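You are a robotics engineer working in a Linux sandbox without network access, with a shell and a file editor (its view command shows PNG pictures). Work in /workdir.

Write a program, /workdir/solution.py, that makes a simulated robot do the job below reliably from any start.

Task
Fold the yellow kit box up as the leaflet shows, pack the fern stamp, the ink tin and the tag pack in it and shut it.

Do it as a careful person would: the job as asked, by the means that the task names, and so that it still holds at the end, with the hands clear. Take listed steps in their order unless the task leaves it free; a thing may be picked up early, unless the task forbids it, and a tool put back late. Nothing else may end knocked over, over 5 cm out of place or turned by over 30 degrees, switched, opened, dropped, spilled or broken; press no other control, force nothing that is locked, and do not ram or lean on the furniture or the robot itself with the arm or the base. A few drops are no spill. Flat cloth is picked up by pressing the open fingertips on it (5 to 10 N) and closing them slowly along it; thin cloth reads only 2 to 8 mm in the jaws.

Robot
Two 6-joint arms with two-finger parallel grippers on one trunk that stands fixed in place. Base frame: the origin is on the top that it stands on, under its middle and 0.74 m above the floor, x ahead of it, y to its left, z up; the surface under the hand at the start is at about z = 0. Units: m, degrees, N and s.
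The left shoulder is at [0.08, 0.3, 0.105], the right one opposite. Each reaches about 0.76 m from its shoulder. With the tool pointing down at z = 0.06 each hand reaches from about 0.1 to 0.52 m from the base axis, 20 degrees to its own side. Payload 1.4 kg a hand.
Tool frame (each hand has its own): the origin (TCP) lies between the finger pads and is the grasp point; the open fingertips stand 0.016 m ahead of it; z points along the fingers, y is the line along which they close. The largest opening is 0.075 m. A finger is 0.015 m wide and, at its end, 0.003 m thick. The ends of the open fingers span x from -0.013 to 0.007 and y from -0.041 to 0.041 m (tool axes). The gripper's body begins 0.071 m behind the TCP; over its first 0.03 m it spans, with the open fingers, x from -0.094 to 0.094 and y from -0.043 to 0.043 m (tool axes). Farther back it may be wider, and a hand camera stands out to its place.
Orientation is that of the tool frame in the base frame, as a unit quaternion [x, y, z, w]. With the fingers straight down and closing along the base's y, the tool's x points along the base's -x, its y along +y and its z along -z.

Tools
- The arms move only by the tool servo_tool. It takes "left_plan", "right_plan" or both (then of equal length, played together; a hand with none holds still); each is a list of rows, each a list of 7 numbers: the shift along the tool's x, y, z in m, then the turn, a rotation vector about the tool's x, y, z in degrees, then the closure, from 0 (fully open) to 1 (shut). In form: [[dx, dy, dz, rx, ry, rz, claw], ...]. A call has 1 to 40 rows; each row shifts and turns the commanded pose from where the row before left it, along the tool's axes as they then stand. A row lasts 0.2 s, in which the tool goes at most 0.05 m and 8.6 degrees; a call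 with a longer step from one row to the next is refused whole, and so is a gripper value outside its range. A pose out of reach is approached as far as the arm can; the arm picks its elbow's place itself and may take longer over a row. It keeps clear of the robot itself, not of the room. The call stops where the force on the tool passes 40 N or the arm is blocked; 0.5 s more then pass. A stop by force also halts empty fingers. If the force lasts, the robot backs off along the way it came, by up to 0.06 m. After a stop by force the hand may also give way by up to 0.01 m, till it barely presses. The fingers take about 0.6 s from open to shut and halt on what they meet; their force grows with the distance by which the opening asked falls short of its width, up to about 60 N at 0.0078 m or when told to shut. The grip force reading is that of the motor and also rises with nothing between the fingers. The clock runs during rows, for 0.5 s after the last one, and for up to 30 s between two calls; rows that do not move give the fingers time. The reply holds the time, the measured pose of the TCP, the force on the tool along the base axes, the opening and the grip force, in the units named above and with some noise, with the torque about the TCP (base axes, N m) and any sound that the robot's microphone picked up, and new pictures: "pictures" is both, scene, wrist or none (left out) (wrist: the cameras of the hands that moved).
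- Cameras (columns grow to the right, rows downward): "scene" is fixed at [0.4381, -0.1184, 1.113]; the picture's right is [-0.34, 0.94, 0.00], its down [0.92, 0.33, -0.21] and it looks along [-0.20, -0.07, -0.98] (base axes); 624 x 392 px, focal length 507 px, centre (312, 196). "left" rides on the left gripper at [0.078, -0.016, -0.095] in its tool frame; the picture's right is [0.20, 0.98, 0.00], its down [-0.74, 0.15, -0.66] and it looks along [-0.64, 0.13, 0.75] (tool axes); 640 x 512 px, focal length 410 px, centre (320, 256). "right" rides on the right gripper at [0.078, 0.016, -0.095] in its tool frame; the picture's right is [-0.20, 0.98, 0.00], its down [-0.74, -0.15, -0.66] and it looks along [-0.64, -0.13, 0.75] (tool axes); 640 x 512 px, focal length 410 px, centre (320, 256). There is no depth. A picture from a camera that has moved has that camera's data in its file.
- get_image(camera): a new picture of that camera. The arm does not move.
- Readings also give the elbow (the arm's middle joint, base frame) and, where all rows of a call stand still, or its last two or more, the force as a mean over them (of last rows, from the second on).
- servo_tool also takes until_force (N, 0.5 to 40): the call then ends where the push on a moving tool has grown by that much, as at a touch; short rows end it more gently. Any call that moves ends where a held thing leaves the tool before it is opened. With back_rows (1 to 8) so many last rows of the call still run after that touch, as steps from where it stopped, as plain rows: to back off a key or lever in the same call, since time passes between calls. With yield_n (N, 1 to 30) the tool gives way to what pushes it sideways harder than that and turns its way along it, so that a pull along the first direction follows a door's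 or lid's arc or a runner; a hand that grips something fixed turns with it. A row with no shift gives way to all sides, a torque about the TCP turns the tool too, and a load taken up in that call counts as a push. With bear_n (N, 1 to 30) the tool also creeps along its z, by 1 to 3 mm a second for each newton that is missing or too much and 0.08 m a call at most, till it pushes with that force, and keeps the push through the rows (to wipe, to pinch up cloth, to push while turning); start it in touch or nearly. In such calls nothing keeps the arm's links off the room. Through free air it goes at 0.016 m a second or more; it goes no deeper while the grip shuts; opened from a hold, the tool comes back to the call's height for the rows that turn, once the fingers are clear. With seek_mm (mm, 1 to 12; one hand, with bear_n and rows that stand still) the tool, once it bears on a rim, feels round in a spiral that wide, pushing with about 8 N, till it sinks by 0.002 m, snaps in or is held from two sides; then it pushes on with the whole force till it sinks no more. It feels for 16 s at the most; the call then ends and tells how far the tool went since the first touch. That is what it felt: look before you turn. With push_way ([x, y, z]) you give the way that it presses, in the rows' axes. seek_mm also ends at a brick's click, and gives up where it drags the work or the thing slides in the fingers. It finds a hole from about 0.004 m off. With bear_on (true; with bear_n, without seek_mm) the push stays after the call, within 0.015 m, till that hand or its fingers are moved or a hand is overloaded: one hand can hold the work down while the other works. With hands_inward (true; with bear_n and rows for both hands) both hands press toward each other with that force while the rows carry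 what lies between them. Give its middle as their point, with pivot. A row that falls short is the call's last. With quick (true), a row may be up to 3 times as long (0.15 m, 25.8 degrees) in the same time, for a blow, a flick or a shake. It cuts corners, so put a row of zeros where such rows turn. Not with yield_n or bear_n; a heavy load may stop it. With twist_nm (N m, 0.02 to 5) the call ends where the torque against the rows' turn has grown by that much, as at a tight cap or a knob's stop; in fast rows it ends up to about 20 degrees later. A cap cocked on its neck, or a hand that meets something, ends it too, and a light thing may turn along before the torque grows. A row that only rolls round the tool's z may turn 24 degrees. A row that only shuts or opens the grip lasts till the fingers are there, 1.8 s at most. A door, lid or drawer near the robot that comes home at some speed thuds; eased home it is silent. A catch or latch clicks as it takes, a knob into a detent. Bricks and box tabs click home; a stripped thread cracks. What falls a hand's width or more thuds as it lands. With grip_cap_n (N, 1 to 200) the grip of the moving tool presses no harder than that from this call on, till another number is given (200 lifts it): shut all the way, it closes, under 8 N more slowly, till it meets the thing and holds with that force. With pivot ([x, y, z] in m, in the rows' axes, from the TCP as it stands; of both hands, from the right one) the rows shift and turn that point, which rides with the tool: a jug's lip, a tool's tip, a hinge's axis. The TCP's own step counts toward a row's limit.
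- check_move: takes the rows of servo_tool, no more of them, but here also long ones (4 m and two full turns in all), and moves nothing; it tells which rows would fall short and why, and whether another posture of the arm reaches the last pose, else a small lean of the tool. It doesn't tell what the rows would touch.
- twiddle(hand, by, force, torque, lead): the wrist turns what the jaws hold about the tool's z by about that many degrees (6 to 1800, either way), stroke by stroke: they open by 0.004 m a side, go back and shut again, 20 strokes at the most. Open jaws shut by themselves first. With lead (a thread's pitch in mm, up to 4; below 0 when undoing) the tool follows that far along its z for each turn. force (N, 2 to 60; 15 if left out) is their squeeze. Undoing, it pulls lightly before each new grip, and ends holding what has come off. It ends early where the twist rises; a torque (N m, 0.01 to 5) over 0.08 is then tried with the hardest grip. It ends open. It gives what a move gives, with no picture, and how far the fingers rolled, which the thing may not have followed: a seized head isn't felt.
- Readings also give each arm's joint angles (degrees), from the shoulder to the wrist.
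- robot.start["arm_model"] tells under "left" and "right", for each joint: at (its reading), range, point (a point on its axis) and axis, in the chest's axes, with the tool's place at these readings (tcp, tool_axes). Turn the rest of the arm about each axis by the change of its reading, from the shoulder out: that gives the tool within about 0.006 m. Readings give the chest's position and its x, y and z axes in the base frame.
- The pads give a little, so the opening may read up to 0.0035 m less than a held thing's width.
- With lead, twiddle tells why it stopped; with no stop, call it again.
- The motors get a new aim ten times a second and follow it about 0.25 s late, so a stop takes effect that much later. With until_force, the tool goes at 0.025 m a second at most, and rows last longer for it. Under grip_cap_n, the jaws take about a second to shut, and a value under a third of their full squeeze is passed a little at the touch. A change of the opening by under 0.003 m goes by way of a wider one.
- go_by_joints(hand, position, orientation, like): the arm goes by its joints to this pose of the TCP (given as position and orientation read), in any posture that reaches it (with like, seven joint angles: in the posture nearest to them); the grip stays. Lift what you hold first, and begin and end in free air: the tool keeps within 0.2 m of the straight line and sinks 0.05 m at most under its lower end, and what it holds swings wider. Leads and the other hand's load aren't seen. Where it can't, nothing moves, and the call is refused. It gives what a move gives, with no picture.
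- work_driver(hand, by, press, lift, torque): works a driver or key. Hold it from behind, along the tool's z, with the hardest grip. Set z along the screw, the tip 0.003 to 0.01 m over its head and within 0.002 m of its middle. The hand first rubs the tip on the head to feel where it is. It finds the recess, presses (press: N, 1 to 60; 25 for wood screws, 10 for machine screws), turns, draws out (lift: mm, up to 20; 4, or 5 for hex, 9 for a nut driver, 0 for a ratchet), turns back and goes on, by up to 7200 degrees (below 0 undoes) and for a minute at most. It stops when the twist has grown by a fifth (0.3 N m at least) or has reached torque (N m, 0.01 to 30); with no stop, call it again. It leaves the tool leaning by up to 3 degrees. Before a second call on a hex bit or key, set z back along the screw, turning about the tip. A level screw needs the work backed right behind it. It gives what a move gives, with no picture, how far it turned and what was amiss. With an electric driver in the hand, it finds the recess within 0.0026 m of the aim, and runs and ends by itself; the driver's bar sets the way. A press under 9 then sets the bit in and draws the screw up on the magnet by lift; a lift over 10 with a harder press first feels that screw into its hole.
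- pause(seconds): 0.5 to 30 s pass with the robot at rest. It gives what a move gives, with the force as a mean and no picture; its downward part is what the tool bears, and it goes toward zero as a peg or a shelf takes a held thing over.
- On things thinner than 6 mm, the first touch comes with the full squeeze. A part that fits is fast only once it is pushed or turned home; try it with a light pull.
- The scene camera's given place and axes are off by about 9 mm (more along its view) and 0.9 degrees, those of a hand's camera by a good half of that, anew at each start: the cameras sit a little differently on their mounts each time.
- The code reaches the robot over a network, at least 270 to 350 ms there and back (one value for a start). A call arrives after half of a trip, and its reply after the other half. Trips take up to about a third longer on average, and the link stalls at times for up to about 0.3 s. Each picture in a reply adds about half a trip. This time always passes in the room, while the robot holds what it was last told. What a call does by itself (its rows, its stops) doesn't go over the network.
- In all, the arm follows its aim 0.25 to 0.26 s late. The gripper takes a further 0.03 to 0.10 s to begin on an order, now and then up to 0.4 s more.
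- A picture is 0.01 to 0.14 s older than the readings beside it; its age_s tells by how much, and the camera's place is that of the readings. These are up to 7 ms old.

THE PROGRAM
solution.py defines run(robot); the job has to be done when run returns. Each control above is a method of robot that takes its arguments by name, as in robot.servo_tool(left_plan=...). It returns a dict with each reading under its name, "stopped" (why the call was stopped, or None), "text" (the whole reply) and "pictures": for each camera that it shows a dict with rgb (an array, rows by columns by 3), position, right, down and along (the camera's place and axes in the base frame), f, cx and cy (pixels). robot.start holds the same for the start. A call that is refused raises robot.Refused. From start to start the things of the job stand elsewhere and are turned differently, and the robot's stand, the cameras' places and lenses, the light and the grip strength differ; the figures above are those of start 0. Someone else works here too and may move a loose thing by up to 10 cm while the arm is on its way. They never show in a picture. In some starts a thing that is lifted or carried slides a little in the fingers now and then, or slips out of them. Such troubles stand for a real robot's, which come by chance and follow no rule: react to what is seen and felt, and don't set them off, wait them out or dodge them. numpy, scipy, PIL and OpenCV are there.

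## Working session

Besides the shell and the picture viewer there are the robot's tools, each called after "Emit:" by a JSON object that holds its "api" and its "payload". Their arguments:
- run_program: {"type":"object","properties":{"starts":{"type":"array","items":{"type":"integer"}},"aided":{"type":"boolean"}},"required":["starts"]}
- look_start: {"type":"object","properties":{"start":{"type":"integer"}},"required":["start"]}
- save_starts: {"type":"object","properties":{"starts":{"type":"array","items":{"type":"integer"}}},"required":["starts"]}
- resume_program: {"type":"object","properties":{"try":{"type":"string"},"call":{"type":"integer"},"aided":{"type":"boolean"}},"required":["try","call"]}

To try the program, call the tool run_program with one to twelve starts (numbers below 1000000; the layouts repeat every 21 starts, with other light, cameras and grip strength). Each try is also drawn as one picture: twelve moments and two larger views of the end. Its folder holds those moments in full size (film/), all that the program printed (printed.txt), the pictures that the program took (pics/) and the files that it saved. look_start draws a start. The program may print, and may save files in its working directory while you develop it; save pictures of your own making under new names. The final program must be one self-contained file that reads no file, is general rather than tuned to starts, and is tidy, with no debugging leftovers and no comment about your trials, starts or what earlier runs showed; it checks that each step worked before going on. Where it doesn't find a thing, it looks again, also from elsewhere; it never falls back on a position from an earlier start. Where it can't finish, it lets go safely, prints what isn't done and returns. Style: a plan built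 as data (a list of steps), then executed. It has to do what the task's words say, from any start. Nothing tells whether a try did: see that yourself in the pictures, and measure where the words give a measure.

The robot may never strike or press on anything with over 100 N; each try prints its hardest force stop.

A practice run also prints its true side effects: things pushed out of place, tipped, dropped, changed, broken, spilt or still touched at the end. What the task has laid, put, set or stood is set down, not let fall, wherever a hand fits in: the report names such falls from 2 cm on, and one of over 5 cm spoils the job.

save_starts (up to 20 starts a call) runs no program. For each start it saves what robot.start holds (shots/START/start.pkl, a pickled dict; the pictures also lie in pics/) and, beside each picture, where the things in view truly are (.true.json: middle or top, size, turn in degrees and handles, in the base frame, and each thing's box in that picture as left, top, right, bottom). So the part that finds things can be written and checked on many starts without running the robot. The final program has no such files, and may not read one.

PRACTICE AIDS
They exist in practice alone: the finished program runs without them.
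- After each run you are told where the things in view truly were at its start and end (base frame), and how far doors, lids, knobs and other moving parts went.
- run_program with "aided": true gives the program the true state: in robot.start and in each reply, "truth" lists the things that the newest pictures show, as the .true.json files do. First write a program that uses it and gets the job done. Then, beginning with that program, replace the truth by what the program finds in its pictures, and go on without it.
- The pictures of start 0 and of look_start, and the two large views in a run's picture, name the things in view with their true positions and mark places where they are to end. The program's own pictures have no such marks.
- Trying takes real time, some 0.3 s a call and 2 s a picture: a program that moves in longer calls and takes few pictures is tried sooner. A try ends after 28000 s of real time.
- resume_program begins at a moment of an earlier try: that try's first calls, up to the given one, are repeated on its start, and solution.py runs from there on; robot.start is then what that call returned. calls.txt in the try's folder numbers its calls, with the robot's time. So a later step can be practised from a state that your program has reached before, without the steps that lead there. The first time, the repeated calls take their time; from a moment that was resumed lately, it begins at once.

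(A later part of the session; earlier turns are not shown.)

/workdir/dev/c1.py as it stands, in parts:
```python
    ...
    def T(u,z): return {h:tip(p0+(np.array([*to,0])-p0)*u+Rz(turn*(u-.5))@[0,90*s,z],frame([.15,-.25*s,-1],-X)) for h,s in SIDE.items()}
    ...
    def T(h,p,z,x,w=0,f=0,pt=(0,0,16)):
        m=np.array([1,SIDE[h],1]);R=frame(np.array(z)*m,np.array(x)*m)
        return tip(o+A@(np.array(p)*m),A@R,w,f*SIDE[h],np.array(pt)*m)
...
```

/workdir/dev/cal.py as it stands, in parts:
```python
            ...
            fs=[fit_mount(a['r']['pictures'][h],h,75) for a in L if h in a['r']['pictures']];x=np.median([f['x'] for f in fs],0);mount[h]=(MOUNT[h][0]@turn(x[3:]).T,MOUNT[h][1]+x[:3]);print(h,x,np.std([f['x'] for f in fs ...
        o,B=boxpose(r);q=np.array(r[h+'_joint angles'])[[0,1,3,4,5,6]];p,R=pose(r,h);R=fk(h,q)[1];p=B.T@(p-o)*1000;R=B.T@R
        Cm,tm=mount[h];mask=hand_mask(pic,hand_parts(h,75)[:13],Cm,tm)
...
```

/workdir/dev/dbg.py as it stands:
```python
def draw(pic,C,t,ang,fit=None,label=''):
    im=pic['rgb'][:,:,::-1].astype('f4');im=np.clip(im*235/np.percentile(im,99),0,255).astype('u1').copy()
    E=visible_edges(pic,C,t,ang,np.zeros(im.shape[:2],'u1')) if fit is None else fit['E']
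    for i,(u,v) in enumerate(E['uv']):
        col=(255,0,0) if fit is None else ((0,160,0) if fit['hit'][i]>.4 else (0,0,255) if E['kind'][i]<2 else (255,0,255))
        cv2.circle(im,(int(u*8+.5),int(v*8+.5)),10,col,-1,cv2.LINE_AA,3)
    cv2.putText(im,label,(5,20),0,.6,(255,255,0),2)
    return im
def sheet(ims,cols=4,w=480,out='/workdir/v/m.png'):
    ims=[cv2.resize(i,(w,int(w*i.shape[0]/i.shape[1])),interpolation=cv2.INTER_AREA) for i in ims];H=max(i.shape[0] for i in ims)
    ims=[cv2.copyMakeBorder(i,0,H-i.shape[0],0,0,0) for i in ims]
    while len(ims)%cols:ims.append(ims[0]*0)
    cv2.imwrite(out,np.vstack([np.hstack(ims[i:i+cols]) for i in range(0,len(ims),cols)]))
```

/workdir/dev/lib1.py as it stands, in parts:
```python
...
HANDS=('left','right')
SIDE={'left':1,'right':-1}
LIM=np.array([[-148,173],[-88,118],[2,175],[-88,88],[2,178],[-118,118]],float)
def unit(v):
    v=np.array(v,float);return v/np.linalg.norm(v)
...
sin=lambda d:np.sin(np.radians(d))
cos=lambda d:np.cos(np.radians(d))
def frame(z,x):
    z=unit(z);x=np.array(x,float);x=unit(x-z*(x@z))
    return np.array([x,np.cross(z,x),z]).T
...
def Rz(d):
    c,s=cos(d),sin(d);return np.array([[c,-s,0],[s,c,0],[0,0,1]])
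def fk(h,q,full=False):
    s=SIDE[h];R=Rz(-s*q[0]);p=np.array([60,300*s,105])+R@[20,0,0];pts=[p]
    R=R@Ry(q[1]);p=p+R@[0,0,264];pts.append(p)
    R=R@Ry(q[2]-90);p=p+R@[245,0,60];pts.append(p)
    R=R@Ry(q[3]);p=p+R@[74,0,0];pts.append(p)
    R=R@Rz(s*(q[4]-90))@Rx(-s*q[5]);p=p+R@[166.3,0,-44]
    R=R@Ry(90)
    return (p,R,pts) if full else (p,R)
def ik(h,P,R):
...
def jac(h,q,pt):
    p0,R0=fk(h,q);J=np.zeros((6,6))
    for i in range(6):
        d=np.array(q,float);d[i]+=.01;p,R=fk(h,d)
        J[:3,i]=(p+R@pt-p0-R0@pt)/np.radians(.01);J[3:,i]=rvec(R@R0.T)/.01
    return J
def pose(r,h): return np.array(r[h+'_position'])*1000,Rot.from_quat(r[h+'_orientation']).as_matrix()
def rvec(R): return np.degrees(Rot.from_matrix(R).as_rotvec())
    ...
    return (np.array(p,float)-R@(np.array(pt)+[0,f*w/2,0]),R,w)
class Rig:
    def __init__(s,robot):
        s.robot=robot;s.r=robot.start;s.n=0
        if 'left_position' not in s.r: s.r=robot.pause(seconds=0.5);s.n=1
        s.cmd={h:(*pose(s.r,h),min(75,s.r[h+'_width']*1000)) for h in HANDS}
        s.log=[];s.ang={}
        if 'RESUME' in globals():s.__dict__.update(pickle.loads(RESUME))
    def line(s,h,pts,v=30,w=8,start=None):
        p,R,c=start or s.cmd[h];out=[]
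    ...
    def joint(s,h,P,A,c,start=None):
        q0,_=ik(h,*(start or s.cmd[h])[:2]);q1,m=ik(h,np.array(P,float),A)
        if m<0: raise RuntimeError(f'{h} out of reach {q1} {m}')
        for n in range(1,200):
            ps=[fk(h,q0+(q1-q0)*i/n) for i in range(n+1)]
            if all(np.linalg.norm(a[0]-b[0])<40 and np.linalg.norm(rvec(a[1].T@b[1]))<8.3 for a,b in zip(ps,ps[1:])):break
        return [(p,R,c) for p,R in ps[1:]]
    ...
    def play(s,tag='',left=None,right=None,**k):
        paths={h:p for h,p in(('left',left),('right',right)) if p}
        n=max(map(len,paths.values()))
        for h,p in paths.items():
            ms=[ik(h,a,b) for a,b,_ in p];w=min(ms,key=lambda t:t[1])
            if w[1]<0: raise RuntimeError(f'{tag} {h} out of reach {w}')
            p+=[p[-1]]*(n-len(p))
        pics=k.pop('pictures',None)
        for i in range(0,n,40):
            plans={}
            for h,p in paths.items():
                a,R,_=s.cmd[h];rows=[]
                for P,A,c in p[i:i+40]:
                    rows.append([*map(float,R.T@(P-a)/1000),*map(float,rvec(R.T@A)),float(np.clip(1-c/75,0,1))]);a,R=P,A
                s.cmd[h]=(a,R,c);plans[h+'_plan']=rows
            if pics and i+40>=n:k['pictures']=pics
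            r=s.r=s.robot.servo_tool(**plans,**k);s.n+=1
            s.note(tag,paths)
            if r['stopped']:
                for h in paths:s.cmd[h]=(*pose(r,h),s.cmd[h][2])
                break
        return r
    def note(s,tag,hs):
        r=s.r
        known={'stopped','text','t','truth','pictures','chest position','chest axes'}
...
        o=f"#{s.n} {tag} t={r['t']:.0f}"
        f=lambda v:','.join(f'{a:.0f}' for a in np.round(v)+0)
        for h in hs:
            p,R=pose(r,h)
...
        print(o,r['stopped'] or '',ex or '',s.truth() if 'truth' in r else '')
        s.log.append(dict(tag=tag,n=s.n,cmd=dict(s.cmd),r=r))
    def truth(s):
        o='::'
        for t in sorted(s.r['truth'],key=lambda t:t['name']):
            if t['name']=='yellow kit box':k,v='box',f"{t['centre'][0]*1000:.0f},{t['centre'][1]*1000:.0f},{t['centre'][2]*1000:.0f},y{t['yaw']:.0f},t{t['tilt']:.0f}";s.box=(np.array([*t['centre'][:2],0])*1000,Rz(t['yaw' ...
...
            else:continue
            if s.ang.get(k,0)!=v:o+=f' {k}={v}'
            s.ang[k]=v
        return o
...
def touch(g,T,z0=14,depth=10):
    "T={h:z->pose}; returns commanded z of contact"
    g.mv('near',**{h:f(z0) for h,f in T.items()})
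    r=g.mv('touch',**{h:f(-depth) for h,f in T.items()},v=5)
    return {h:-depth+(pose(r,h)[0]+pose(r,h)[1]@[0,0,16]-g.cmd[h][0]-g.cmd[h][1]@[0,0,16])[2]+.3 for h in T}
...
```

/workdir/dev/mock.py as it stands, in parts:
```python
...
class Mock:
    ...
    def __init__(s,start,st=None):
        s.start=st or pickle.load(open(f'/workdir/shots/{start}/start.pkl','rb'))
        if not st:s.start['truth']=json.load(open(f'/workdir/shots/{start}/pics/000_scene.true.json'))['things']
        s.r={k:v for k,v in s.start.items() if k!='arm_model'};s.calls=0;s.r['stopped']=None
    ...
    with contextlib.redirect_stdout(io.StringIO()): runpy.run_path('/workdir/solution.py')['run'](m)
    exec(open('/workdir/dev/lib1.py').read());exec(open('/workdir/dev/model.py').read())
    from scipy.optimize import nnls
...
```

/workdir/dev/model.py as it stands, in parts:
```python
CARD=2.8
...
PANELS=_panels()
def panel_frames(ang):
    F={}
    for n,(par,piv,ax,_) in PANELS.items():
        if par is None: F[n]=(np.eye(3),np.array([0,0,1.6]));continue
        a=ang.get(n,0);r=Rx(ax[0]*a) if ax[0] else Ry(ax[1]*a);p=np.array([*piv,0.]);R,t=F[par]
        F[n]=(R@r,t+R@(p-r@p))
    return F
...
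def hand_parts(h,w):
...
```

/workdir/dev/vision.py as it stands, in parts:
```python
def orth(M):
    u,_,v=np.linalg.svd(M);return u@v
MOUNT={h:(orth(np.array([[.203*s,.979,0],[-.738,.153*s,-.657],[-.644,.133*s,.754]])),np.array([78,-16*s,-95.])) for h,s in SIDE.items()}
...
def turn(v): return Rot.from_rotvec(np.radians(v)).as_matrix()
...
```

```bash
cd /workdir/dev; cat > sim.py <<'EOF'
# rough local replica of the cell, for designing motions
import json,mujoco,copy,collections
from scipy.spatial import ConvexHull
exec(open('/workdir/dev/lib1.py').read().split('class Rig')[0]);exec(open('/workdir/dev/model.py').read());exec(open('/workdir/dev/vision.py').read())
LONG=dict(FW='front wall',WT='wall top',IW='inner wall',BW='back wall',L='lid',LF='lid flap',LS='left side',RS='right side',LFE='left front ear',RFE='right front ear',LBE='left back ear',RBE='right back ear',LLW='left lid wing',RLW='right lid wing')
LEN=dict(FW=174,WT=167,IW=167,BW=174,L=163,LF=156,LS=147,RS=147,LFE=43,RFE=43,LBE=43,RBE=43,LLW=131,RLW=131)
GOODS={'fern stamp':((44,44,18),(.8,.68,.45)),'ink tin':((62,42,17),(.7,.12,.42)),'tag pack':((70,40,17),(.1,.5,.56))}
S=lambda v:' '.join(f'{a/1000:.6f}' for a in np.ravel(v))
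F=lambda v:' '.join(f'{a:.6g}' for a in np.ravel(v))
Q0=np.array([0,0,90,0,90,0.])
class Sim:
    class Refused(Exception):pass
    def __init__(s,start,seed=None,box=None,err=1,muf=.85,mut=.45,kc=.9,edge=None):
        rng=s.rng=np.random.default_rng(start if seed is None else seed)
        st=pickle.load(open(f'/workdir/shots/{start}/start.pkl','rb'));T={t['name']:t for t in json.load(open(f'/workdir/shots/{start}/pics/000_scene.true.json'))['things']}
        s.scene={k:v for k,v in st['pictures']['scene'].items()};meshes=[]
        def mesh(P,name,attr):
            meshes.append(f'<mesh name="m{len(meshes)}" vertex="{S(P)}"/>');return f'<geom name="{name}.{len(meshes)}" type="mesh" mesh="m{len(meshes)-1}" {attr}/>'
        def prism(poly,z0,z1):return [(x,y,z) for x,y in poly for z in(z0,z1)]
        def bx(name,x0,x1,y0,y1,z0,z1,attr):
            meshes.append('');return f'<geom name="{name}.{len(meshes)}" type="box" pos="{S([(x0+x1)/2,(y0+y1)/2,(z0+z1)/2])}" size="{S([abs(x1-x0)/2,abs(y1-y0)/2,abs(z1-z0)/2])}" {attr}/>'
        ring=lambda r,x=0,y=0,n=10:[(x+r*cos(a),y+r*sin(a)) for a in np.arange(n)*360/n]
        def rod(a,b,r):
            a,b=np.array(a,float),np.array(b,float);R=frame(b-a,[.1,1,0]);return [p+R@[x,y,0] for x,y in ring(r,n=6) for p in(a-R[:,2]*r*.7,b+R[:,2]*r*.7)]
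        def panel(n):
            par,piv,ax,poly=PANELS[n];A=f'class="card"';h=CARD/2
            if n=='base':g=bx(n,-86.8,86.8,-67.5,76,-h,h,A)+bx(n,-86.8,86.8,-76.9,-73,-h,h,A)+''.join(bx(n,a,b,-73,-67.5,-h,h,A) for a,b in((-86.8,-66),(-29,29),(66,86.8)))
            elif n=='IW':g=mesh(prism([(80,-177.5),(83.5,-131.4),(-83.5,-131.4),(-80,-177.5)],-h,h),n,A)+bx('tab',32,63,-180.3,-177,-h,h,A)+bx('tab',-63,-32,-180.3,-177,-h,h,A)
            elif len(poly)==4 and len({p[0] for p in poly})==2:P=np.array(poly);g=bx(n,P[:,0].min(),P[:,0].max(),P[:,1].min(),P[:,1].max(),-h,h,A)
            else:g=mesh(prism(poly,-h,h),n,A)
            kids=''.join(panel(k) for k,v in PANELS.items() if v[0]==n)
            if par is None:
                b=box or (*np.array(T['yellow kit box']['centre'][:2])*1000,T['yellow kit box']['yaw'])
                return f'<body name="base" pos="{S([b[0],b[1],1.45])}" euler="0 0 {b[2]}"><joint type="free" armature="1e-5"/>{g}{kids}</body>'
            k=kc*LEN[n]/1000
            return f'<body name="{n}"><joint name="{n}" pos="{S([*piv,0])}" axis="{ax[0]} {ax[1]} 0" stiffness="{k}" damping="{k*.03}" armature="1e-5" range="-90 175"/>{g}{kids}</body>'
        def arm(h):
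            d=SIDE[h];c=2 if d>0 else 4;A=f'class="arm" contype="{c}" conaffinity="{15-c}"';P=hand_parts(h,0);Wt=A+' rgba=".8 .8 .8 1"'
            J=lambda i,ax:f'<joint name="{h}{i}" axis="{ax}" frictionloss="{[.4,.7,.6,.06,.06,.05][i]*rng.uniform(.6,1.4)}" armature="{.03 if i<3 else .003}"/>'
            I=lambda m,p:f'<inertial pos="{S(p)}" mass="{m}" diaginertia="{m*.002} {m*.002} {m*.002}"/>'
            fing=''.join(f'<body name="{h}f{k}" gravcomp="1"><joint name="{h}f{k}" type="slide" axis="0 {1-2*k} 0" range="0 .0378" damping="30" armature=".3" solreflimit=".004 1"/>{I(.05,(0,0,-40))}'+''.join(mesh(p,f'{h[0]}fing{"tip" if j<3 else "root"}',A) for j,p in enumerate(P[6*k:6*k+6]))+'</body>' for k in(0,1))
            return f'''<body pos="{S([60,300*d,105])}" gravcomp="1">{J(0,f"0 0 {-d}")}{I(.3,(0,0,0))}
<body pos=".02 0 0" gravcomp="1">{J(1,"0 1 0")}{I(1,(0,0,130))}{mesh(rod((0,0,0),(0,0,264),38),h[0]+"upper",Wt)}
<body pos="0 0 .264" gravcomp="1">{J(2,"0 1 0")}{I(.9,(120,0,50))}{mesh(rod((40,0,60),(245,0,60),36),h[0]+"fore",Wt)}
<body pos=".245 0 .06" gravcomp="1">{J(3,"0 1 0")}{I(.3,(40,0,0))}{mesh(rod((74,0,0),(74,0,50),33),h[0]+"wrist",A)}
<body pos=".074 0 0" gravcomp="1">{J(4,f"0 0 {d}")}{I(.2,(0,0,0))}
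<body gravcomp="1">{J(5,f"{-d} 0 0")}{I(.5,(60,0,0))}
<body name="{h}" pos=".1663 0 -.044" euler="0 90 0" gravcomp="1">{I(.01,(0,0,0))}{"".join(mesh(p,h[0]+n,A) for n,p in zip(("body","motor","rod","cam"),P[12:]))}{fing}</body></body></body></body></body></body></body>'''
        bd=T.get('goods board',dict(centre=[.35,-.32],yaw=90));sh=np.array(T['yellow t-shirt']['centre'][:2])*1000 if 'yellow t-shirt' in T else np.array([300,284.])
        s.edge=edge or rng.choice([435,470,515]);things=''
        things+=f'<body name="goods board" pos="{F(bd["centre"][:2])} .003" euler="0 0 {bd["yaw"]}"><freejoint/>'+bx('board',-50,50,-135,135,-3,3,'mass=".11" rgba=".35 .27 .24 1"')+'</body>'
        for i,(n,(sz,col)) in enumerate(GOODS.items()):
            p=np.array([*bd['centre'][:2],0])*1000+Rz(bd['yaw'])@[0,88*(i-1),6+sz[2]/2]
            things+=f'<body name="{n}" pos="{S(p)}" euler="0 0 {bd["yaw"]}"><freejoint/>'+bx(n.split()[1],-sz[0]/2,sz[0]/2,-sz[1]/2,sz[1]/2,-sz[2]/2,sz[2]/2,f'mass=".03" rgba="{F(col)} 1"')+'</body>'
        things+=f'<body name="yellow t-shirt" pos="{S([*sh,0])}"><joint type="slide" axis="1 0 0" frictionloss="1.2"/><joint type="slide" axis="0 1 0" frictionloss="1.2"/>'+mesh(prism([(-110,-35),(-40,-80),(90,-80),(115,0),(70,80),(-10,95),(-100,75)],1,25)+prism(ring(55),30,100),'shirt','mass=".15" rgba=".62 .5 .16 1"')+'</body>'
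        fixed=bx('table',-400,s.edge,-1100,620,-30,0,'rgba=".72 .64 .52 1"')+bx('floor',-2000,3000,-3000,3000,-800,-740,'rgba=".5 .36 .26 1"')+mesh(prism(ring(52),0,25)+prism(ring(35),25,70),'mast','rgba=".2 .2 .2 1"')+mesh(prism(ring(20),0,800),'mast','rgba=".3 .3 .35 1"')
        for d in(1,-1):fixed+=bx('mount',24,96,200*d,400*d,0,20,'rgba=".2 .2 .2 1"')+mesh(prism(ring(42,60,300*d),0,60),'mount','rgba=".2 .2 .2 1" contype="8" conaffinity="1"').replace('contype="8" conaffinity="1"','contype="0" conaffinity="1"')
        body=panel('base')+arm('left')+arm('right');K=np.array([63,85,80,11,11,10.])
        act=''.join(f'<position joint="{h}{i}" kp="{K[i]}" kv="{K[i]*.07}"/>' for h in HANDS for i in range(6))+''.join(f'<position tendon="{h}" kp="7000" forcerange="-45 45"/>' for h in HANDS)
        xml=f'''<mujoco><option timestep=".002" integrator="implicitfast" cone="elliptic" impratio="10" noslip_iterations="2"/>
<default><geom friction="{mut} .005 .0001" solref=".004 1" solimp=".98 .995 .001"/><default class="card"><geom density="170" friction=".4 .005 .0001" rgba=".85 .68 .16 1"/></default><default class="arm"><geom friction="{muf} .005 .0001" rgba=".17 .17 .18 1"/></default></default>
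<asset>{"".join(meshes)}</asset><worldbody>{fixed}{body}{things}</worldbody>
<tendon>{"".join(f'<fixed name="{h}"><joint joint="{h}f0" coef="1"/><joint joint="{h}f1" coef="1"/></fixed>' for h in HANDS)}</tendon>
<equality>{"".join(f'<joint joint1="{h}f0" joint2="{h}f1" solref=".004 1" solimp=".99 .999 .001"/>' for h in HANDS)}</equality><actuator>{act}</actuator></mujoco>'''
        m=s.m=mujoco.MjModel.from_xml_string(xml);d=s.d=mujoco.MjData(m)
        s.qa={h:[m.joint(f'{h}{i}').qposadr[0] for i in range(6)] for h in HANDS};s.fa={h:[m.joint(f'{h}f{i}').qposadr[0] for i in(0,1)] for h in HANDS}
        s.ha=[m.joint(n).qposadr[0] for n in LONG];s.set=np.zeros(len(LONG))
        s.off={h:rng.normal(size=6)*[.7,.7,.7,1.8,1.8,1.8]*err for h in HANDS}
        s.mount={h:(MOUNT[h][0]@turn(rng.normal(size=3)*.25*err),MOUNT[h][1]+rng.normal(size=3)*4*err) for h in HANDS}
        s.serr=(turn(rng.normal(size=3)*.5*err),rng.normal(size=3)*[5,5,10]*err);s.cmd={};s.aim={};s.w={};s.t=0;s.sounds=[];s.latched=set()
        for i,h in enumerate(HANDS):
            s.cmd[h]=pose(st,h);q=ik(h,*s.cmd[h])[0];s.aim[h]=q;s.w[h]=75.
            d.qpos[s.qa[h]]=d.ctrl[6*i:6*i+6]=np.radians(q+s.off[h]-Q0);d.qpos[s.fa[h]]=.0375;d.ctrl[12+i]=.075
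        s.gname=[m.geom(i).name.split('.')[0] for i in range(m.ngeom)];s.touch={};s.faces=[];s.film=[]
        for i in range(m.ngeom):
            if m.geom_type[i]==6:V=np.array([[a,b,c] for a in(-1,1) for b in(-1,1) for c in(-1,1)])*m.geom_size[i]
            else:k=m.geom_dataid[i];V=m.mesh_vert[m.mesh_vertadr[k]:m.mesh_vertadr[k]+m.mesh_vertnum[k]].astype(float)
            V=V*1000;fs=[]
            for e in ConvexHull(V).equations:
                if any(e[:3]@f[0]>.99999 for f in fs):continue
                P=V[np.abs(V@e[:3]+e[3])<.02];R=frame(e[:3],P[0]-P.mean(0));u=(P-P.mean(0))@R;o=np.argsort(np.arctan2(u[:,1],u[:,0]))
                fs.append((e[:3],P[o],min(cv2.minAreaRect(u[:,:2].astype('f4'))[1])<2.9))
            s.faces.append(fs)
        s.step(.3);s.t=0;s.p0={n:d.body(n).xpos.copy() for n in('goods board','yellow t-shirt')};s.start=s.reply(['scene',*HANDS])
    def ang(s):return dict(zip(LONG,np.degrees(s.d.qpos[s.ha])))
    def step(s,T,to={}):
        m,d=s.m,s.d;n=max(1,round(T/.02));q0=dict(s.aim)
        for k in range(n):
            for i,h in enumerate(HANDS):
                if h in to:s.aim[h]=q0[h]+(to[h]-q0[h])*(k+1)/n;d.ctrl[6*i:6*i+6]=np.radians(s.aim[h]+s.off[h]-Q0)
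                w=s.w[h]/1000 if s.w[h]>.01 else -.006;d.ctrl[12+i]+=min(.0025,max(-.0025,w-d.ctrl[12+i]))
            mujoco.mj_step(m,d,10)
            if k%5==0:
                a=np.degrees(d.qpos[s.ha]);up=.63*(a-8);s.set+=np.where(up>s.set,up-s.set,np.minimum(0,a+8-s.set))*.1/2
                m.qpos_spring[s.ha]=np.radians(s.set);f=np.zeros(6);tot=collections.Counter()
                for i,(g1,g2) in enumerate(d.contact.geom):
                    mujoco.mj_contactForce(m,d,i,f);tot['-'.join(sorted((s.gname[g1],s.gname[g2])))]+=f[0]
                for key,v in tot.items():s.touch[key]=max(s.touch.get(key,0),v)
                A=s.ang();Fm=panel_frames(A);p=Fm['IW'][0]@[0,-180,0]+Fm['IW'][1]
                if 'tab' not in s.latched and p[1]<-68.5 and p[2]<2 and A['FW']>70:s.latched.add('tab');s.sounds.append('click')
        s.t+=T
    def true(s,h):b=s.d.body(h);return b.xpos*1000,b.xmat.reshape(3,3).copy()
    def render(s,C,t,f,W,H):
        img=np.full((H,W,3),120,'u1');zb=np.zeros((H,W),'f4');d=s.d
        for i,fs in enumerate(s.faces):
            R=C@d.geom_xmat[i].reshape(3,3);o=C@(d.geom_xpos[i]*1000-t)
            for n,P,thin in fs:
                nc=R@n;Q=P@R.T+o;k=nc@Q[0]
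                if k>-1e-3 or Q[:,2].max()<20:continue
                if Q[:,2].min()<20:
                    L=[]
                    for a,b in zip(Q,np.roll(Q,-1,0)):
                        if a[2]>=20:L.append(a)
                        if (a[2]<20)!=(b[2]<20):L.append(a+(b-a)*(20-a[2])/(b[2]-a[2]))
                    Q=np.array(L)
                uv=Q[:,:2]/Q[:,2:]*f+[W/2-.5,H/2-.5];x0,y0=np.maximum(np.ceil(uv.min(0)),0).astype(int);x1,y1=np.minimum(np.floor(uv.max(0))+1,[W,H]).astype(int)
                if x1<=x0 or y1<=y0:continue
                u,v=np.arange(x0,x1,dtype='f4')[None],np.arange(y0,y1,dtype='f4')[:,None]
                iz=float(nc[0]/f/k)*(u-W/2+.5)+(float(nc[1]/f/k)*(v-H/2+.5)+float(nc[2]/k));ok=iz>zb[y0:y1,x0:x1]
                for a,b in zip(uv.tolist(),np.roll(uv,-1,0).tolist()):ok&=(b[0]-a[0])*(v-a[1])<=(b[1]-a[1])*(u-a[0])
                sh=.62+.38*max(0,(C.T@nc)@unit([.3,-.4,1]))
                if thin and (s.gname[i] in PANELS or s.gname[i]=='tab'):sh*=.45
                zb[y0:y1,x0:x1][ok]=iz[ok];img[y0:y1,x0:x1][ok]=s.m.geom_rgba[i,:3]*sh*220
        return cv2.GaussianBlur(img,(0,0),.6)
    def picture(s,c):
        if c=='scene':
            p=dict(s.scene);C=orth(np.array([p['right'],p['down'],p['along']]));H,W=p['rgb'].shape[:2]
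            p['rgb']=s.render(C@s.serr[0],np.array(p['position'])*1000+s.serr[1],p['f'],W,H);return p
        P,R=s.true(c);C,t=s.mount[c];rgb=s.render(C@R.T,P+R@t,410,640,512);P,R=fk(c,s.q(c));C=MOUNT[c][0]@R.T
        return dict(rgb=rgb,position=(P+R@MOUNT[c][1])/1000,right=C[0],down=C[1],along=C[2],f=410.,cx=320.,cy=256.)
    def view(s,az=-20,el=30,dist=620,f=620,W=420,H=330):
        c=s.d.body('base').xpos*1000+[30,0,50];v=Rz(az)@[cos(el),0,sin(el)];R=frame(-v,np.cross(Z,v));return s.render(R.T,c+v*dist,f,W,H)
    def q(s,h):return np.degrees(s.d.qpos[s.qa[h]])+Q0-s.off[h]
    def reply(s,cams=()):
        r=dict(t=round(s.t,1),stopped=None,text=' '.join(s.sounds),pictures={c:s.picture(c) for c in cams});d=s.d
        if s.sounds:r['sound']=s.sounds;s.sounds=[]
        for i,h in enumerate(HANDS):
            q=s.q(h);P,R=fk(h,q);J=jac(h,q,np.zeros(3));J[:3]/=1000;w=-np.linalg.solve(J.T,d.actuator_force[6*i:6*i+6])
            r.update({h+'_position':list(P/1000),h+'_orientation':list(Rot.from_matrix(R).as_quat()),h+'_contact_force':[round(float(a),1) for a in w[:3]+s.rng.normal(size=3)*.5],h+'_width':float(d.qpos[s.fa[h]].sum()),h+'_grip_force':max(0,-d.actuator_force[12+i]),h+'_joint angles':list(q)})
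        def th(n,b):R=d.body(b).xmat.reshape(3,3);return dict(name=n,centre=list(d.body(b).xpos),yaw=np.degrees(np.arctan2(R[1,0],R[0,0])),tilt=np.degrees(np.arccos(min(1,R[2,2]))))
        r['truth']=[th('yellow kit box','base')]+[th(n,n) for n in[*GOODS,*s.p0]]+[dict(name='yellow kit box '+LONG[k],now=v) for k,v in s.ang().items()]
        r['contacts']={k:round(v,1) for k,v in s.touch.items() if v>.3};s.touch={}
        s.film.append(d.qpos.copy())
        return r
    def servo_tool(s,left_plan=None,right_plan=None,pictures=None,grip_cap_n=None):
        P={h:p for h,p in zip(HANDS,(left_plan,right_plan)) if p};n=len(next(iter(P.values())));s.step(.16)
        for h,p in P.items():
            if len(p)!=n or n>40 or any(np.linalg.norm(r[:3])>.05 or np.linalg.norm(r[3:6])>8.6 or not 0<=r[6]<=1 for r in p):raise s.Refused('bad rows')
            if grip_cap_n:s.m.actuator_forcerange[12+HANDS.index(h),0]=-min(45,grip_cap_n)
        for k in range(n):
            to={}
            for h,p in P.items():
                a,R=s.cmd[h];s.cmd[h]=(a+R@np.array(p[k][:3])*1000,R@turn(p[k][3:6]));to[h],mg=ik(h,*s.cmd[h]);s.w[h]=75*(1-p[k][6])
                if mg<-.01:print('!! OUT OF REACH',h,to[h]);to[h]=np.clip(to[h],*LIM.T)
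            s.step(.2,to)
        s.step(.26);r=s.reply({'both':['scene',*P],'scene':['scene'],'wrist':list(P)}.get(pictures,[]));s.step(.16);s.t+=.24;return r
    def get_image(s,camera):s.step(.4);return s.reply([camera])
    def pause(s,seconds):s.step(seconds+.3);return s.reply()
EOF
cat > t.py <<'EOF'
from sim import *
t=time.time();s=Sim(6,box=(283,-87,-44),edge=515);print(time.time()-t,s.m.ngeom)
t=time.time();s.step(5);print(time.time()-t)
exec(open('dbg.py').read());sheet([p['rgb'][:,:,::-1] for p in s.start['pictures'].values()]+[s.view()[:,:,::-1]],4,380)
EOF
python3 t.py
```

```text
0.15665268898010254 72
0.5028364658355713
```

View /workdir/v/m.png

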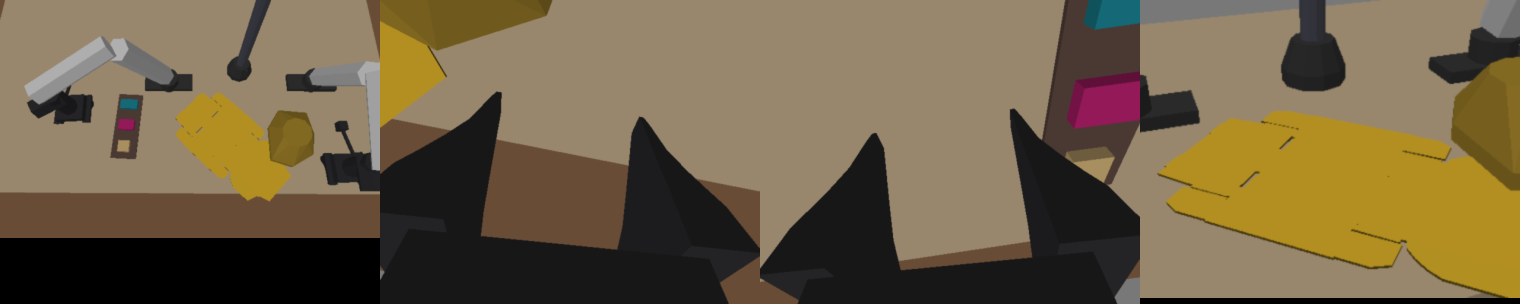

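```bash
cd /workdir; ls; ls dev; wc -l dev/*.py
```

```text
dev
o
pics
runs
shots
solution.py
start0
v
b.py
c1.py
cal.pkl
cal.py
dbg.py
e1.py
e2.py
e3.py
e4.py
e5.py
e6.py
e7.py
kin.py
lib0.py
lib1.py
mock.py
model.py
mont.py
show.py
sim.py
t.py
vision.py
    9 dev/b.py
   28 dev/c1.py
   24 dev/cal.py
   13 dev/dbg.py
   19 dev/e1.py
   31 dev/e2.py
   23 dev/e3.py
   14 dev/e4.py
   12 dev/e5.py
   10 dev/e6.py
   10 dev/e7.py
   37 dev/kin.py
  131 dev/lib0.py
  145 dev/lib1.py
   39 dev/mock.py
   38 dev/model.py
   13 dev/mont.py
   14 dev/show.py
  158 dev/sim.py
    4 dev/t.py
  155 dev/vision.py
  927 total
```

```bash
cd /workdir; cat dev/lib1.py; cat dev/model.py
```

```text
import time, pickle, sys
import numpy as np, cv2
from scipy.spatial.transform import Rotation as Rot
np.set_printoptions(precision=1,suppress=True,linewidth=200)
HANDS=('left','right')
SIDE={'left':1,'right':-1}
LIM=np.array([[-148,173],[-88,118],[2,175],[-88,88],[2,178],[-118,118]],float)
def unit(v):
    v=np.array(v,float);return v/np.linalg.norm(v)
def rot(axis,deg): return Rot.from_rotvec(unit(axis)*np.radians(deg)).as_matrix()
X,Y,Z=np.eye(3)
sin=lambda d:np.sin(np.radians(d))
cos=lambda d:np.cos(np.radians(d))
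def frame(z,x):
    z=unit(z);x=np.array(x,float);x=unit(x-z*(x@z))
    return np.array([x,np.cross(z,x),z]).T
def Rx(d):
    c,s=cos(d),sin(d);return np.array([[1,0,0],[0,c,-s],[0,s,c]])
def Ry(d):
    c,s=cos(d),sin(d);return np.array([[c,0,s],[0,1,0],[-s,0,c]])
def Rz(d):
    c,s=cos(d),sin(d);return np.array([[c,-s,0],[s,c,0],[0,0,1]])
def fk(h,q,full=False):
    s=SIDE[h];R=Rz(-s*q[0]);p=np.array([60,300*s,105])+R@[20,0,0];pts=[p]
    R=R@Ry(q[1]);p=p+R@[0,0,264];pts.append(p)
    R=R@Ry(q[2]-90);p=p+R@[245,0,60];pts.append(p)
    R=R@Ry(q[3]);p=p+R@[74,0,0];pts.append(p)
    R=R@Rz(s*(q[4]-90))@Rx(-s*q[5]);p=p+R@[166.3,0,-44]
    R=R@Ry(90)
    return (p,R,pts) if full else (p,R)
def ik(h,P,R):
    s=SIDE[h];w=P-R@[44,0,166.3]-[60,300*s,105]
    az=np.degrees(np.arctan2(w[1],w[0]));A=Rz(-az)@R@Ry(-90)
    pitch=np.degrees(np.arctan2(-A[2,0],A[0,0]));yaw=np.degrees(np.arcsin(np.clip(A[1,0],-1,1)))
    B=Rz(-yaw)@Ry(-pitch)@A;roll=np.degrees(np.arctan2(B[2,1],B[1,1]))
    r=np.hypot(w[0],w[1])-20-74*cos(pitch);z=w[2]+74*sin(pitch)
    a,b=264,np.hypot(245,60);c=(r*r+z*z-a*a-b*b)/(2*a*b)
    e=np.arccos(np.clip(c,-1,1));q1=np.degrees(np.arctan2(r,z)-np.arctan2(b*np.sin(e),a+b*np.cos(e)))
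    q2=np.degrees(e+np.arctan2(60,245))
    q=np.array([-s*az,q1,q2,pitch-q1-q2+90,90+s*yaw,-s*roll])
    m=min((q-LIM[:,0]).min(),(LIM[:,1]-q).min(),(0.97-c)*100)
    return q,m
def jac(h,q,pt):
    p0,R0=fk(h,q);J=np.zeros((6,6))
    for i in range(6):
        d=np.array(q,float);d[i]+=.01;p,R=fk(h,d)
        J[:3,i]=(p+R@pt-p0-R0@pt)/np.radians(.01);J[3:,i]=rvec(R@R0.T)/.01
    return J
def pose(r,h): return np.array(r[h+'_position'])*1000,Rot.from_quat(r[h+'_orientation']).as_matrix()
def rvec(R): return np.degrees(Rot.from_matrix(R).as_rotvec())
def slerp(A,B,t): return A@Rot.from_rotvec(Rot.from_matrix(A.T@B).as_rotvec()*t).as_matrix()
def tip(p,R,w=0,f=0,pt=(0,0,16)):
    return (np.array(p,float)-R@(np.array(pt)+[0,f*w/2,0]),R,w)
class Rig:
    def __init__(s,robot):
        s.robot=robot;s.r=robot.start;s.n=0
        if 'left_position' not in s.r: s.r=robot.pause(seconds=0.5);s.n=1
        s.cmd={h:(*pose(s.r,h),min(75,s.r[h+'_width']*1000)) for h in HANDS}
        s.log=[];s.ang={}
        if 'RESUME' in globals():s.__dict__.update(pickle.loads(RESUME))
    def line(s,h,pts,v=30,w=8,start=None):
        p,R,c=start or s.cmd[h];out=[]
        for P,A,C in pts:
            n=int(max(1,np.ceil(np.linalg.norm(P-p)/v-1e-6),np.ceil(np.linalg.norm(rvec(R.T@A))/w)))
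            out+=[(p+(P-p)*i/n,slerp(R,A,i/n),c+(C-c)*i/n) for i in range(1,n+1)]
            p,R,c=P,A,C
        return out
    def joint(s,h,P,A,c,start=None):
        q0,_=ik(h,*(start or s.cmd[h])[:2]);q1,m=ik(h,np.array(P,float),A)
        if m<0: raise RuntimeError(f'{h} out of reach {q1} {m}')
        for n in range(1,200):
            ps=[fk(h,q0+(q1-q0)*i/n) for i in range(n+1)]
            if all(np.linalg.norm(a[0]-b[0])<40 and np.linalg.norm(rvec(a[1].T@b[1]))<8.3 for a,b in zip(ps,ps[1:])):break
        return [(p,R,c) for p,R in ps[1:]]
    def go(s,tag='',left=None,right=None,**k):
        return s.play(tag,**{h:s.joint(h,*p) for h,p in(('left',left),('right',right)) if p},**k)
    def mv(s,tag='',left=None,right=None,v=20,w=8,**k):
        P={h:([p] if isinstance(p,tuple) else p) for h,p in(('left',left),('right',right)) if p};out={h:[] for h in P};cur={h:s.cmd[h] for h in P}
        for i in range(max(map(len,P.values()))):
            T={h:p[min(i,len(p)-1)] for h,p in P.items()};n=max(len(s.line(h,[T[h]],v,w,cur[h])) for h in P)
            for h in P:
                (p,R,c),(q,A,C)=cur[h],T[h];out[h]+=[(p+(q-p)*j/n,slerp(R,A,j/n),c+(C-c)*j/n) for j in range(1,n+1)];cur[h]=T[h]
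        return s.play(tag,**out,**k)
    def play(s,tag='',left=None,right=None,**k):
        paths={h:p for h,p in(('left',left),('right',right)) if p}
        n=max(map(len,paths.values()))
        for h,p in paths.items():
            ms=[ik(h,a,b) for a,b,_ in p];w=min(ms,key=lambda t:t[1])
            if w[1]<0: raise RuntimeError(f'{tag} {h} out of reach {w}')
            p+=[p[-1]]*(n-len(p))
        pics=k.pop('pictures',None)
        for i in range(0,n,40):
            plans={}
            for h,p in paths.items():
                a,R,_=s.cmd[h];rows=[]
                for P,A,c in p[i:i+40]:
                    rows.append([*map(float,R.T@(P-a)/1000),*map(float,rvec(R.T@A)),float(np.clip(1-c/75,0,1))]);a,R=P,A
                s.cmd[h]=(a,R,c);plans[h+'_plan']=rows
            if pics and i+40>=n:k['pictures']=pics
            r=s.r=s.robot.servo_tool(**plans,**k);s.n+=1
            s.note(tag,paths)
            if r['stopped']:
                for h in paths:s.cmd[h]=(*pose(r,h),s.cmd[h][2])
                break
        return r
    def note(s,tag,hs):
        r=s.r
        known={'stopped','text','t','truth','pictures','chest position','chest axes'}
        ex={k:v for k,v in r.items() if k not in known and not k.startswith(('left_','right_')) and 'joints allow' not in k and not k.startswith('stop')}
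        o=f"#{s.n} {tag} t={r['t']:.0f}"
        f=lambda v:','.join(f'{a:.0f}' for a in np.round(v)+0)
        for h in hs:
            p,R=pose(r,h)
            o+=f" | {h[0]} {f(p+R@[0,0,16])} e{f(p-s.cmd[h][0])} r{f(rvec(R@s.cmd[h][1].T))} F{','.join(map(str,r[h+'_contact_force']))} w{r[h+'_width']*1000:.0f} g{r[h+'_grip_force']:.0f}"
        print(o,r['stopped'] or '',ex or '',s.truth() if 'truth' in r else '')
        s.log.append(dict(tag=tag,n=s.n,cmd=dict(s.cmd),r=r))
    def truth(s):
        o='::'
        for t in sorted(s.r['truth'],key=lambda t:t['name']):
            if t['name']=='yellow kit box':k,v='box',f"{t['centre'][0]*1000:.0f},{t['centre'][1]*1000:.0f},{t['centre'][2]*1000:.0f},y{t['yaw']:.0f},t{t['tilt']:.0f}";s.box=(np.array([*t['centre'][:2],0])*1000,Rz(t['yaw']))
            elif 'now' in t and 'yellow' in t['name']:k,v=''.join(w[0] for w in t['name'].split()[3:]).upper(),round(t['now'],1) if abs(t['now'])>1.5 else 0
            else:continue
            if s.ang.get(k,0)!=v:o+=f' {k}={v}'
            s.ang[k]=v
        return o
    def look(s,c):
        r=s.robot.get_image(camera=c);s.n+=1;s.r={**s.r,**r};s.log.append(dict(tag='look',n=s.n,cmd=dict(s.cmd),r=s.r))
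        if 'truth' in r:print(f'#{s.n} look',s.truth())
        return r['pictures'][c]
    def save(s): pickle.dump(s.log,open('log.pkl','wb'))
def run(robot):
    g=Rig(robot)
    so=sys.stdout;sys.stdout=open('out.txt','w')
    try:
        if 'truth' in g.r:print(g.truth())
        main(g)
    finally:
        g.save();sys.stdout.close();sys.stdout=so
def touch(g,T,z0=14,depth=10):
    "T={h:z->pose}; returns commanded z of contact"
    g.mv('near',**{h:f(z0) for h,f in T.items()})
    r=g.mv('touch',**{h:f(-depth) for h,f in T.items()},v=5)
    return {h:-depth+(pose(r,h)[0]+pose(r,h)[1]@[0,0,16]-g.cmd[h][0]-g.cmd[h][1]@[0,0,16])[2]+.3 for h in T}
def wait(g,t):
    g.r=g.robot.pause(seconds=t);g.n+=1;g.note(f'pause{t}',[])
CARD=2.8
def _panels():
    def sym(h): return [(x,y) for x,y in h]+[(-x,y) for x,y in h[::-1]]
    P={'base':(None,(0,0),(1,0),sym([(86.8,-76.9),(86.8,76)])),
       'FW':('base',(0,-76.9),(-1,0),sym([(88,-124.7),(88,-76.9)])),
       'WT':('FW',(0,-124.7),(-1,0),sym([(83.5,-131.4),(83.5,-124.7)])),
       'IW':('WT',(0,-131.4),(-1,0),sym([(30,-177.5),(32,-180.5),(63,-180.5),(65,-177.5),(80,-177.5),(83.5,-131.4)])),
       'BW':('base',(0,76),(1,0),sym([(86.8,76),(86.8,124.6)])),
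       'L':('BW',(0,124.6),(1,0),sym([(81.7,124.6),(81.7,267.7)])),
       'LF':('L',(0,267.7),(1,0),sym([(78,267.7),(65,306.7)]))}
    for n,s in(('R',1),('L',-1)):
        m=lambda pts:[(s*x,y) for x,y in pts][::s]
        P[n+'S']=('base',(s*86.8,0),(0,-s),m([(86.8,-73.4),(134.7,-73.4),(134.7,73.4),(86.8,73.4)]))
        P[n+'FE']=(n+'S',(0,-73.4),(-1,0),m([(89.5,-132.7),(122,-132.7),(132.7,-113),(132.7,-73.4),(89.5,-73.4)]))
        P[n+'BE']=(n+'S',(0,73.4),(1,0),m([(89.5,73.4),(132.7,73.4),(132.7,110),(122,128.2),(89.5,128.2)]))
        P[n+'LW']=('L',(s*81.7,0),(0,-s),m([(81.7,130.5),(93,134.3),(104.4,145.6),(114.3,159.8),(121.7,176),(121.7,246),(81.7,261.5)]))
    return P
PANELS=_panels()
def panel_frames(ang):
    F={}
    for n,(par,piv,ax,_) in PANELS.items():
        if par is None: F[n]=(np.eye(3),np.array([0,0,1.6]));continue
        a=ang.get(n,0);r=Rx(ax[0]*a) if ax[0] else Ry(ax[1]*a);p=np.array([*piv,0.]);R,t=F[par]
        F[n]=(R@r,t+R@(p-r@p))
    return F
LEVELS=[(16,-5.6,6,2.5),(8,-12.5,6.5,4),(-11,-29,6.5,7.5),(-24,-41,6.5,13),(-34,-58,7,17.5),(-42,-90,7,22),(-60,-94,7,26)]
def hand_parts(h,w):
    parts=[]
    for s in(1,-1):
        rings=[[(x,s*(w/2+d),z) for x in(a,b) for d in(0,t)] for z,a,b,t in LEVELS]
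        parts+=[np.array(a+b,float) for a,b in zip(rings,rings[1:])]
    box=lambda xs,ys,zs:np.array([(x,y,z) for x in xs for y in ys for z in zs],float)
    parts.append(box((-88,0),(-48,48),(-85,-60)))
    parts.append(np.array([(-44+30*np.cos(a),30*np.sin(a),z) for a in np.arange(8)*np.pi/4 for z in(-85,-200)]))
    cy=-16*SIDE[h]
    parts.append(np.vstack([box((-20,),(-4,4),(-118,-110)),box((75,),(cy-4,cy+4),(-110,-102))]))
    parts.append(box((70,98),(cy-13,cy+13),(-119,-92)))
    return parts
```

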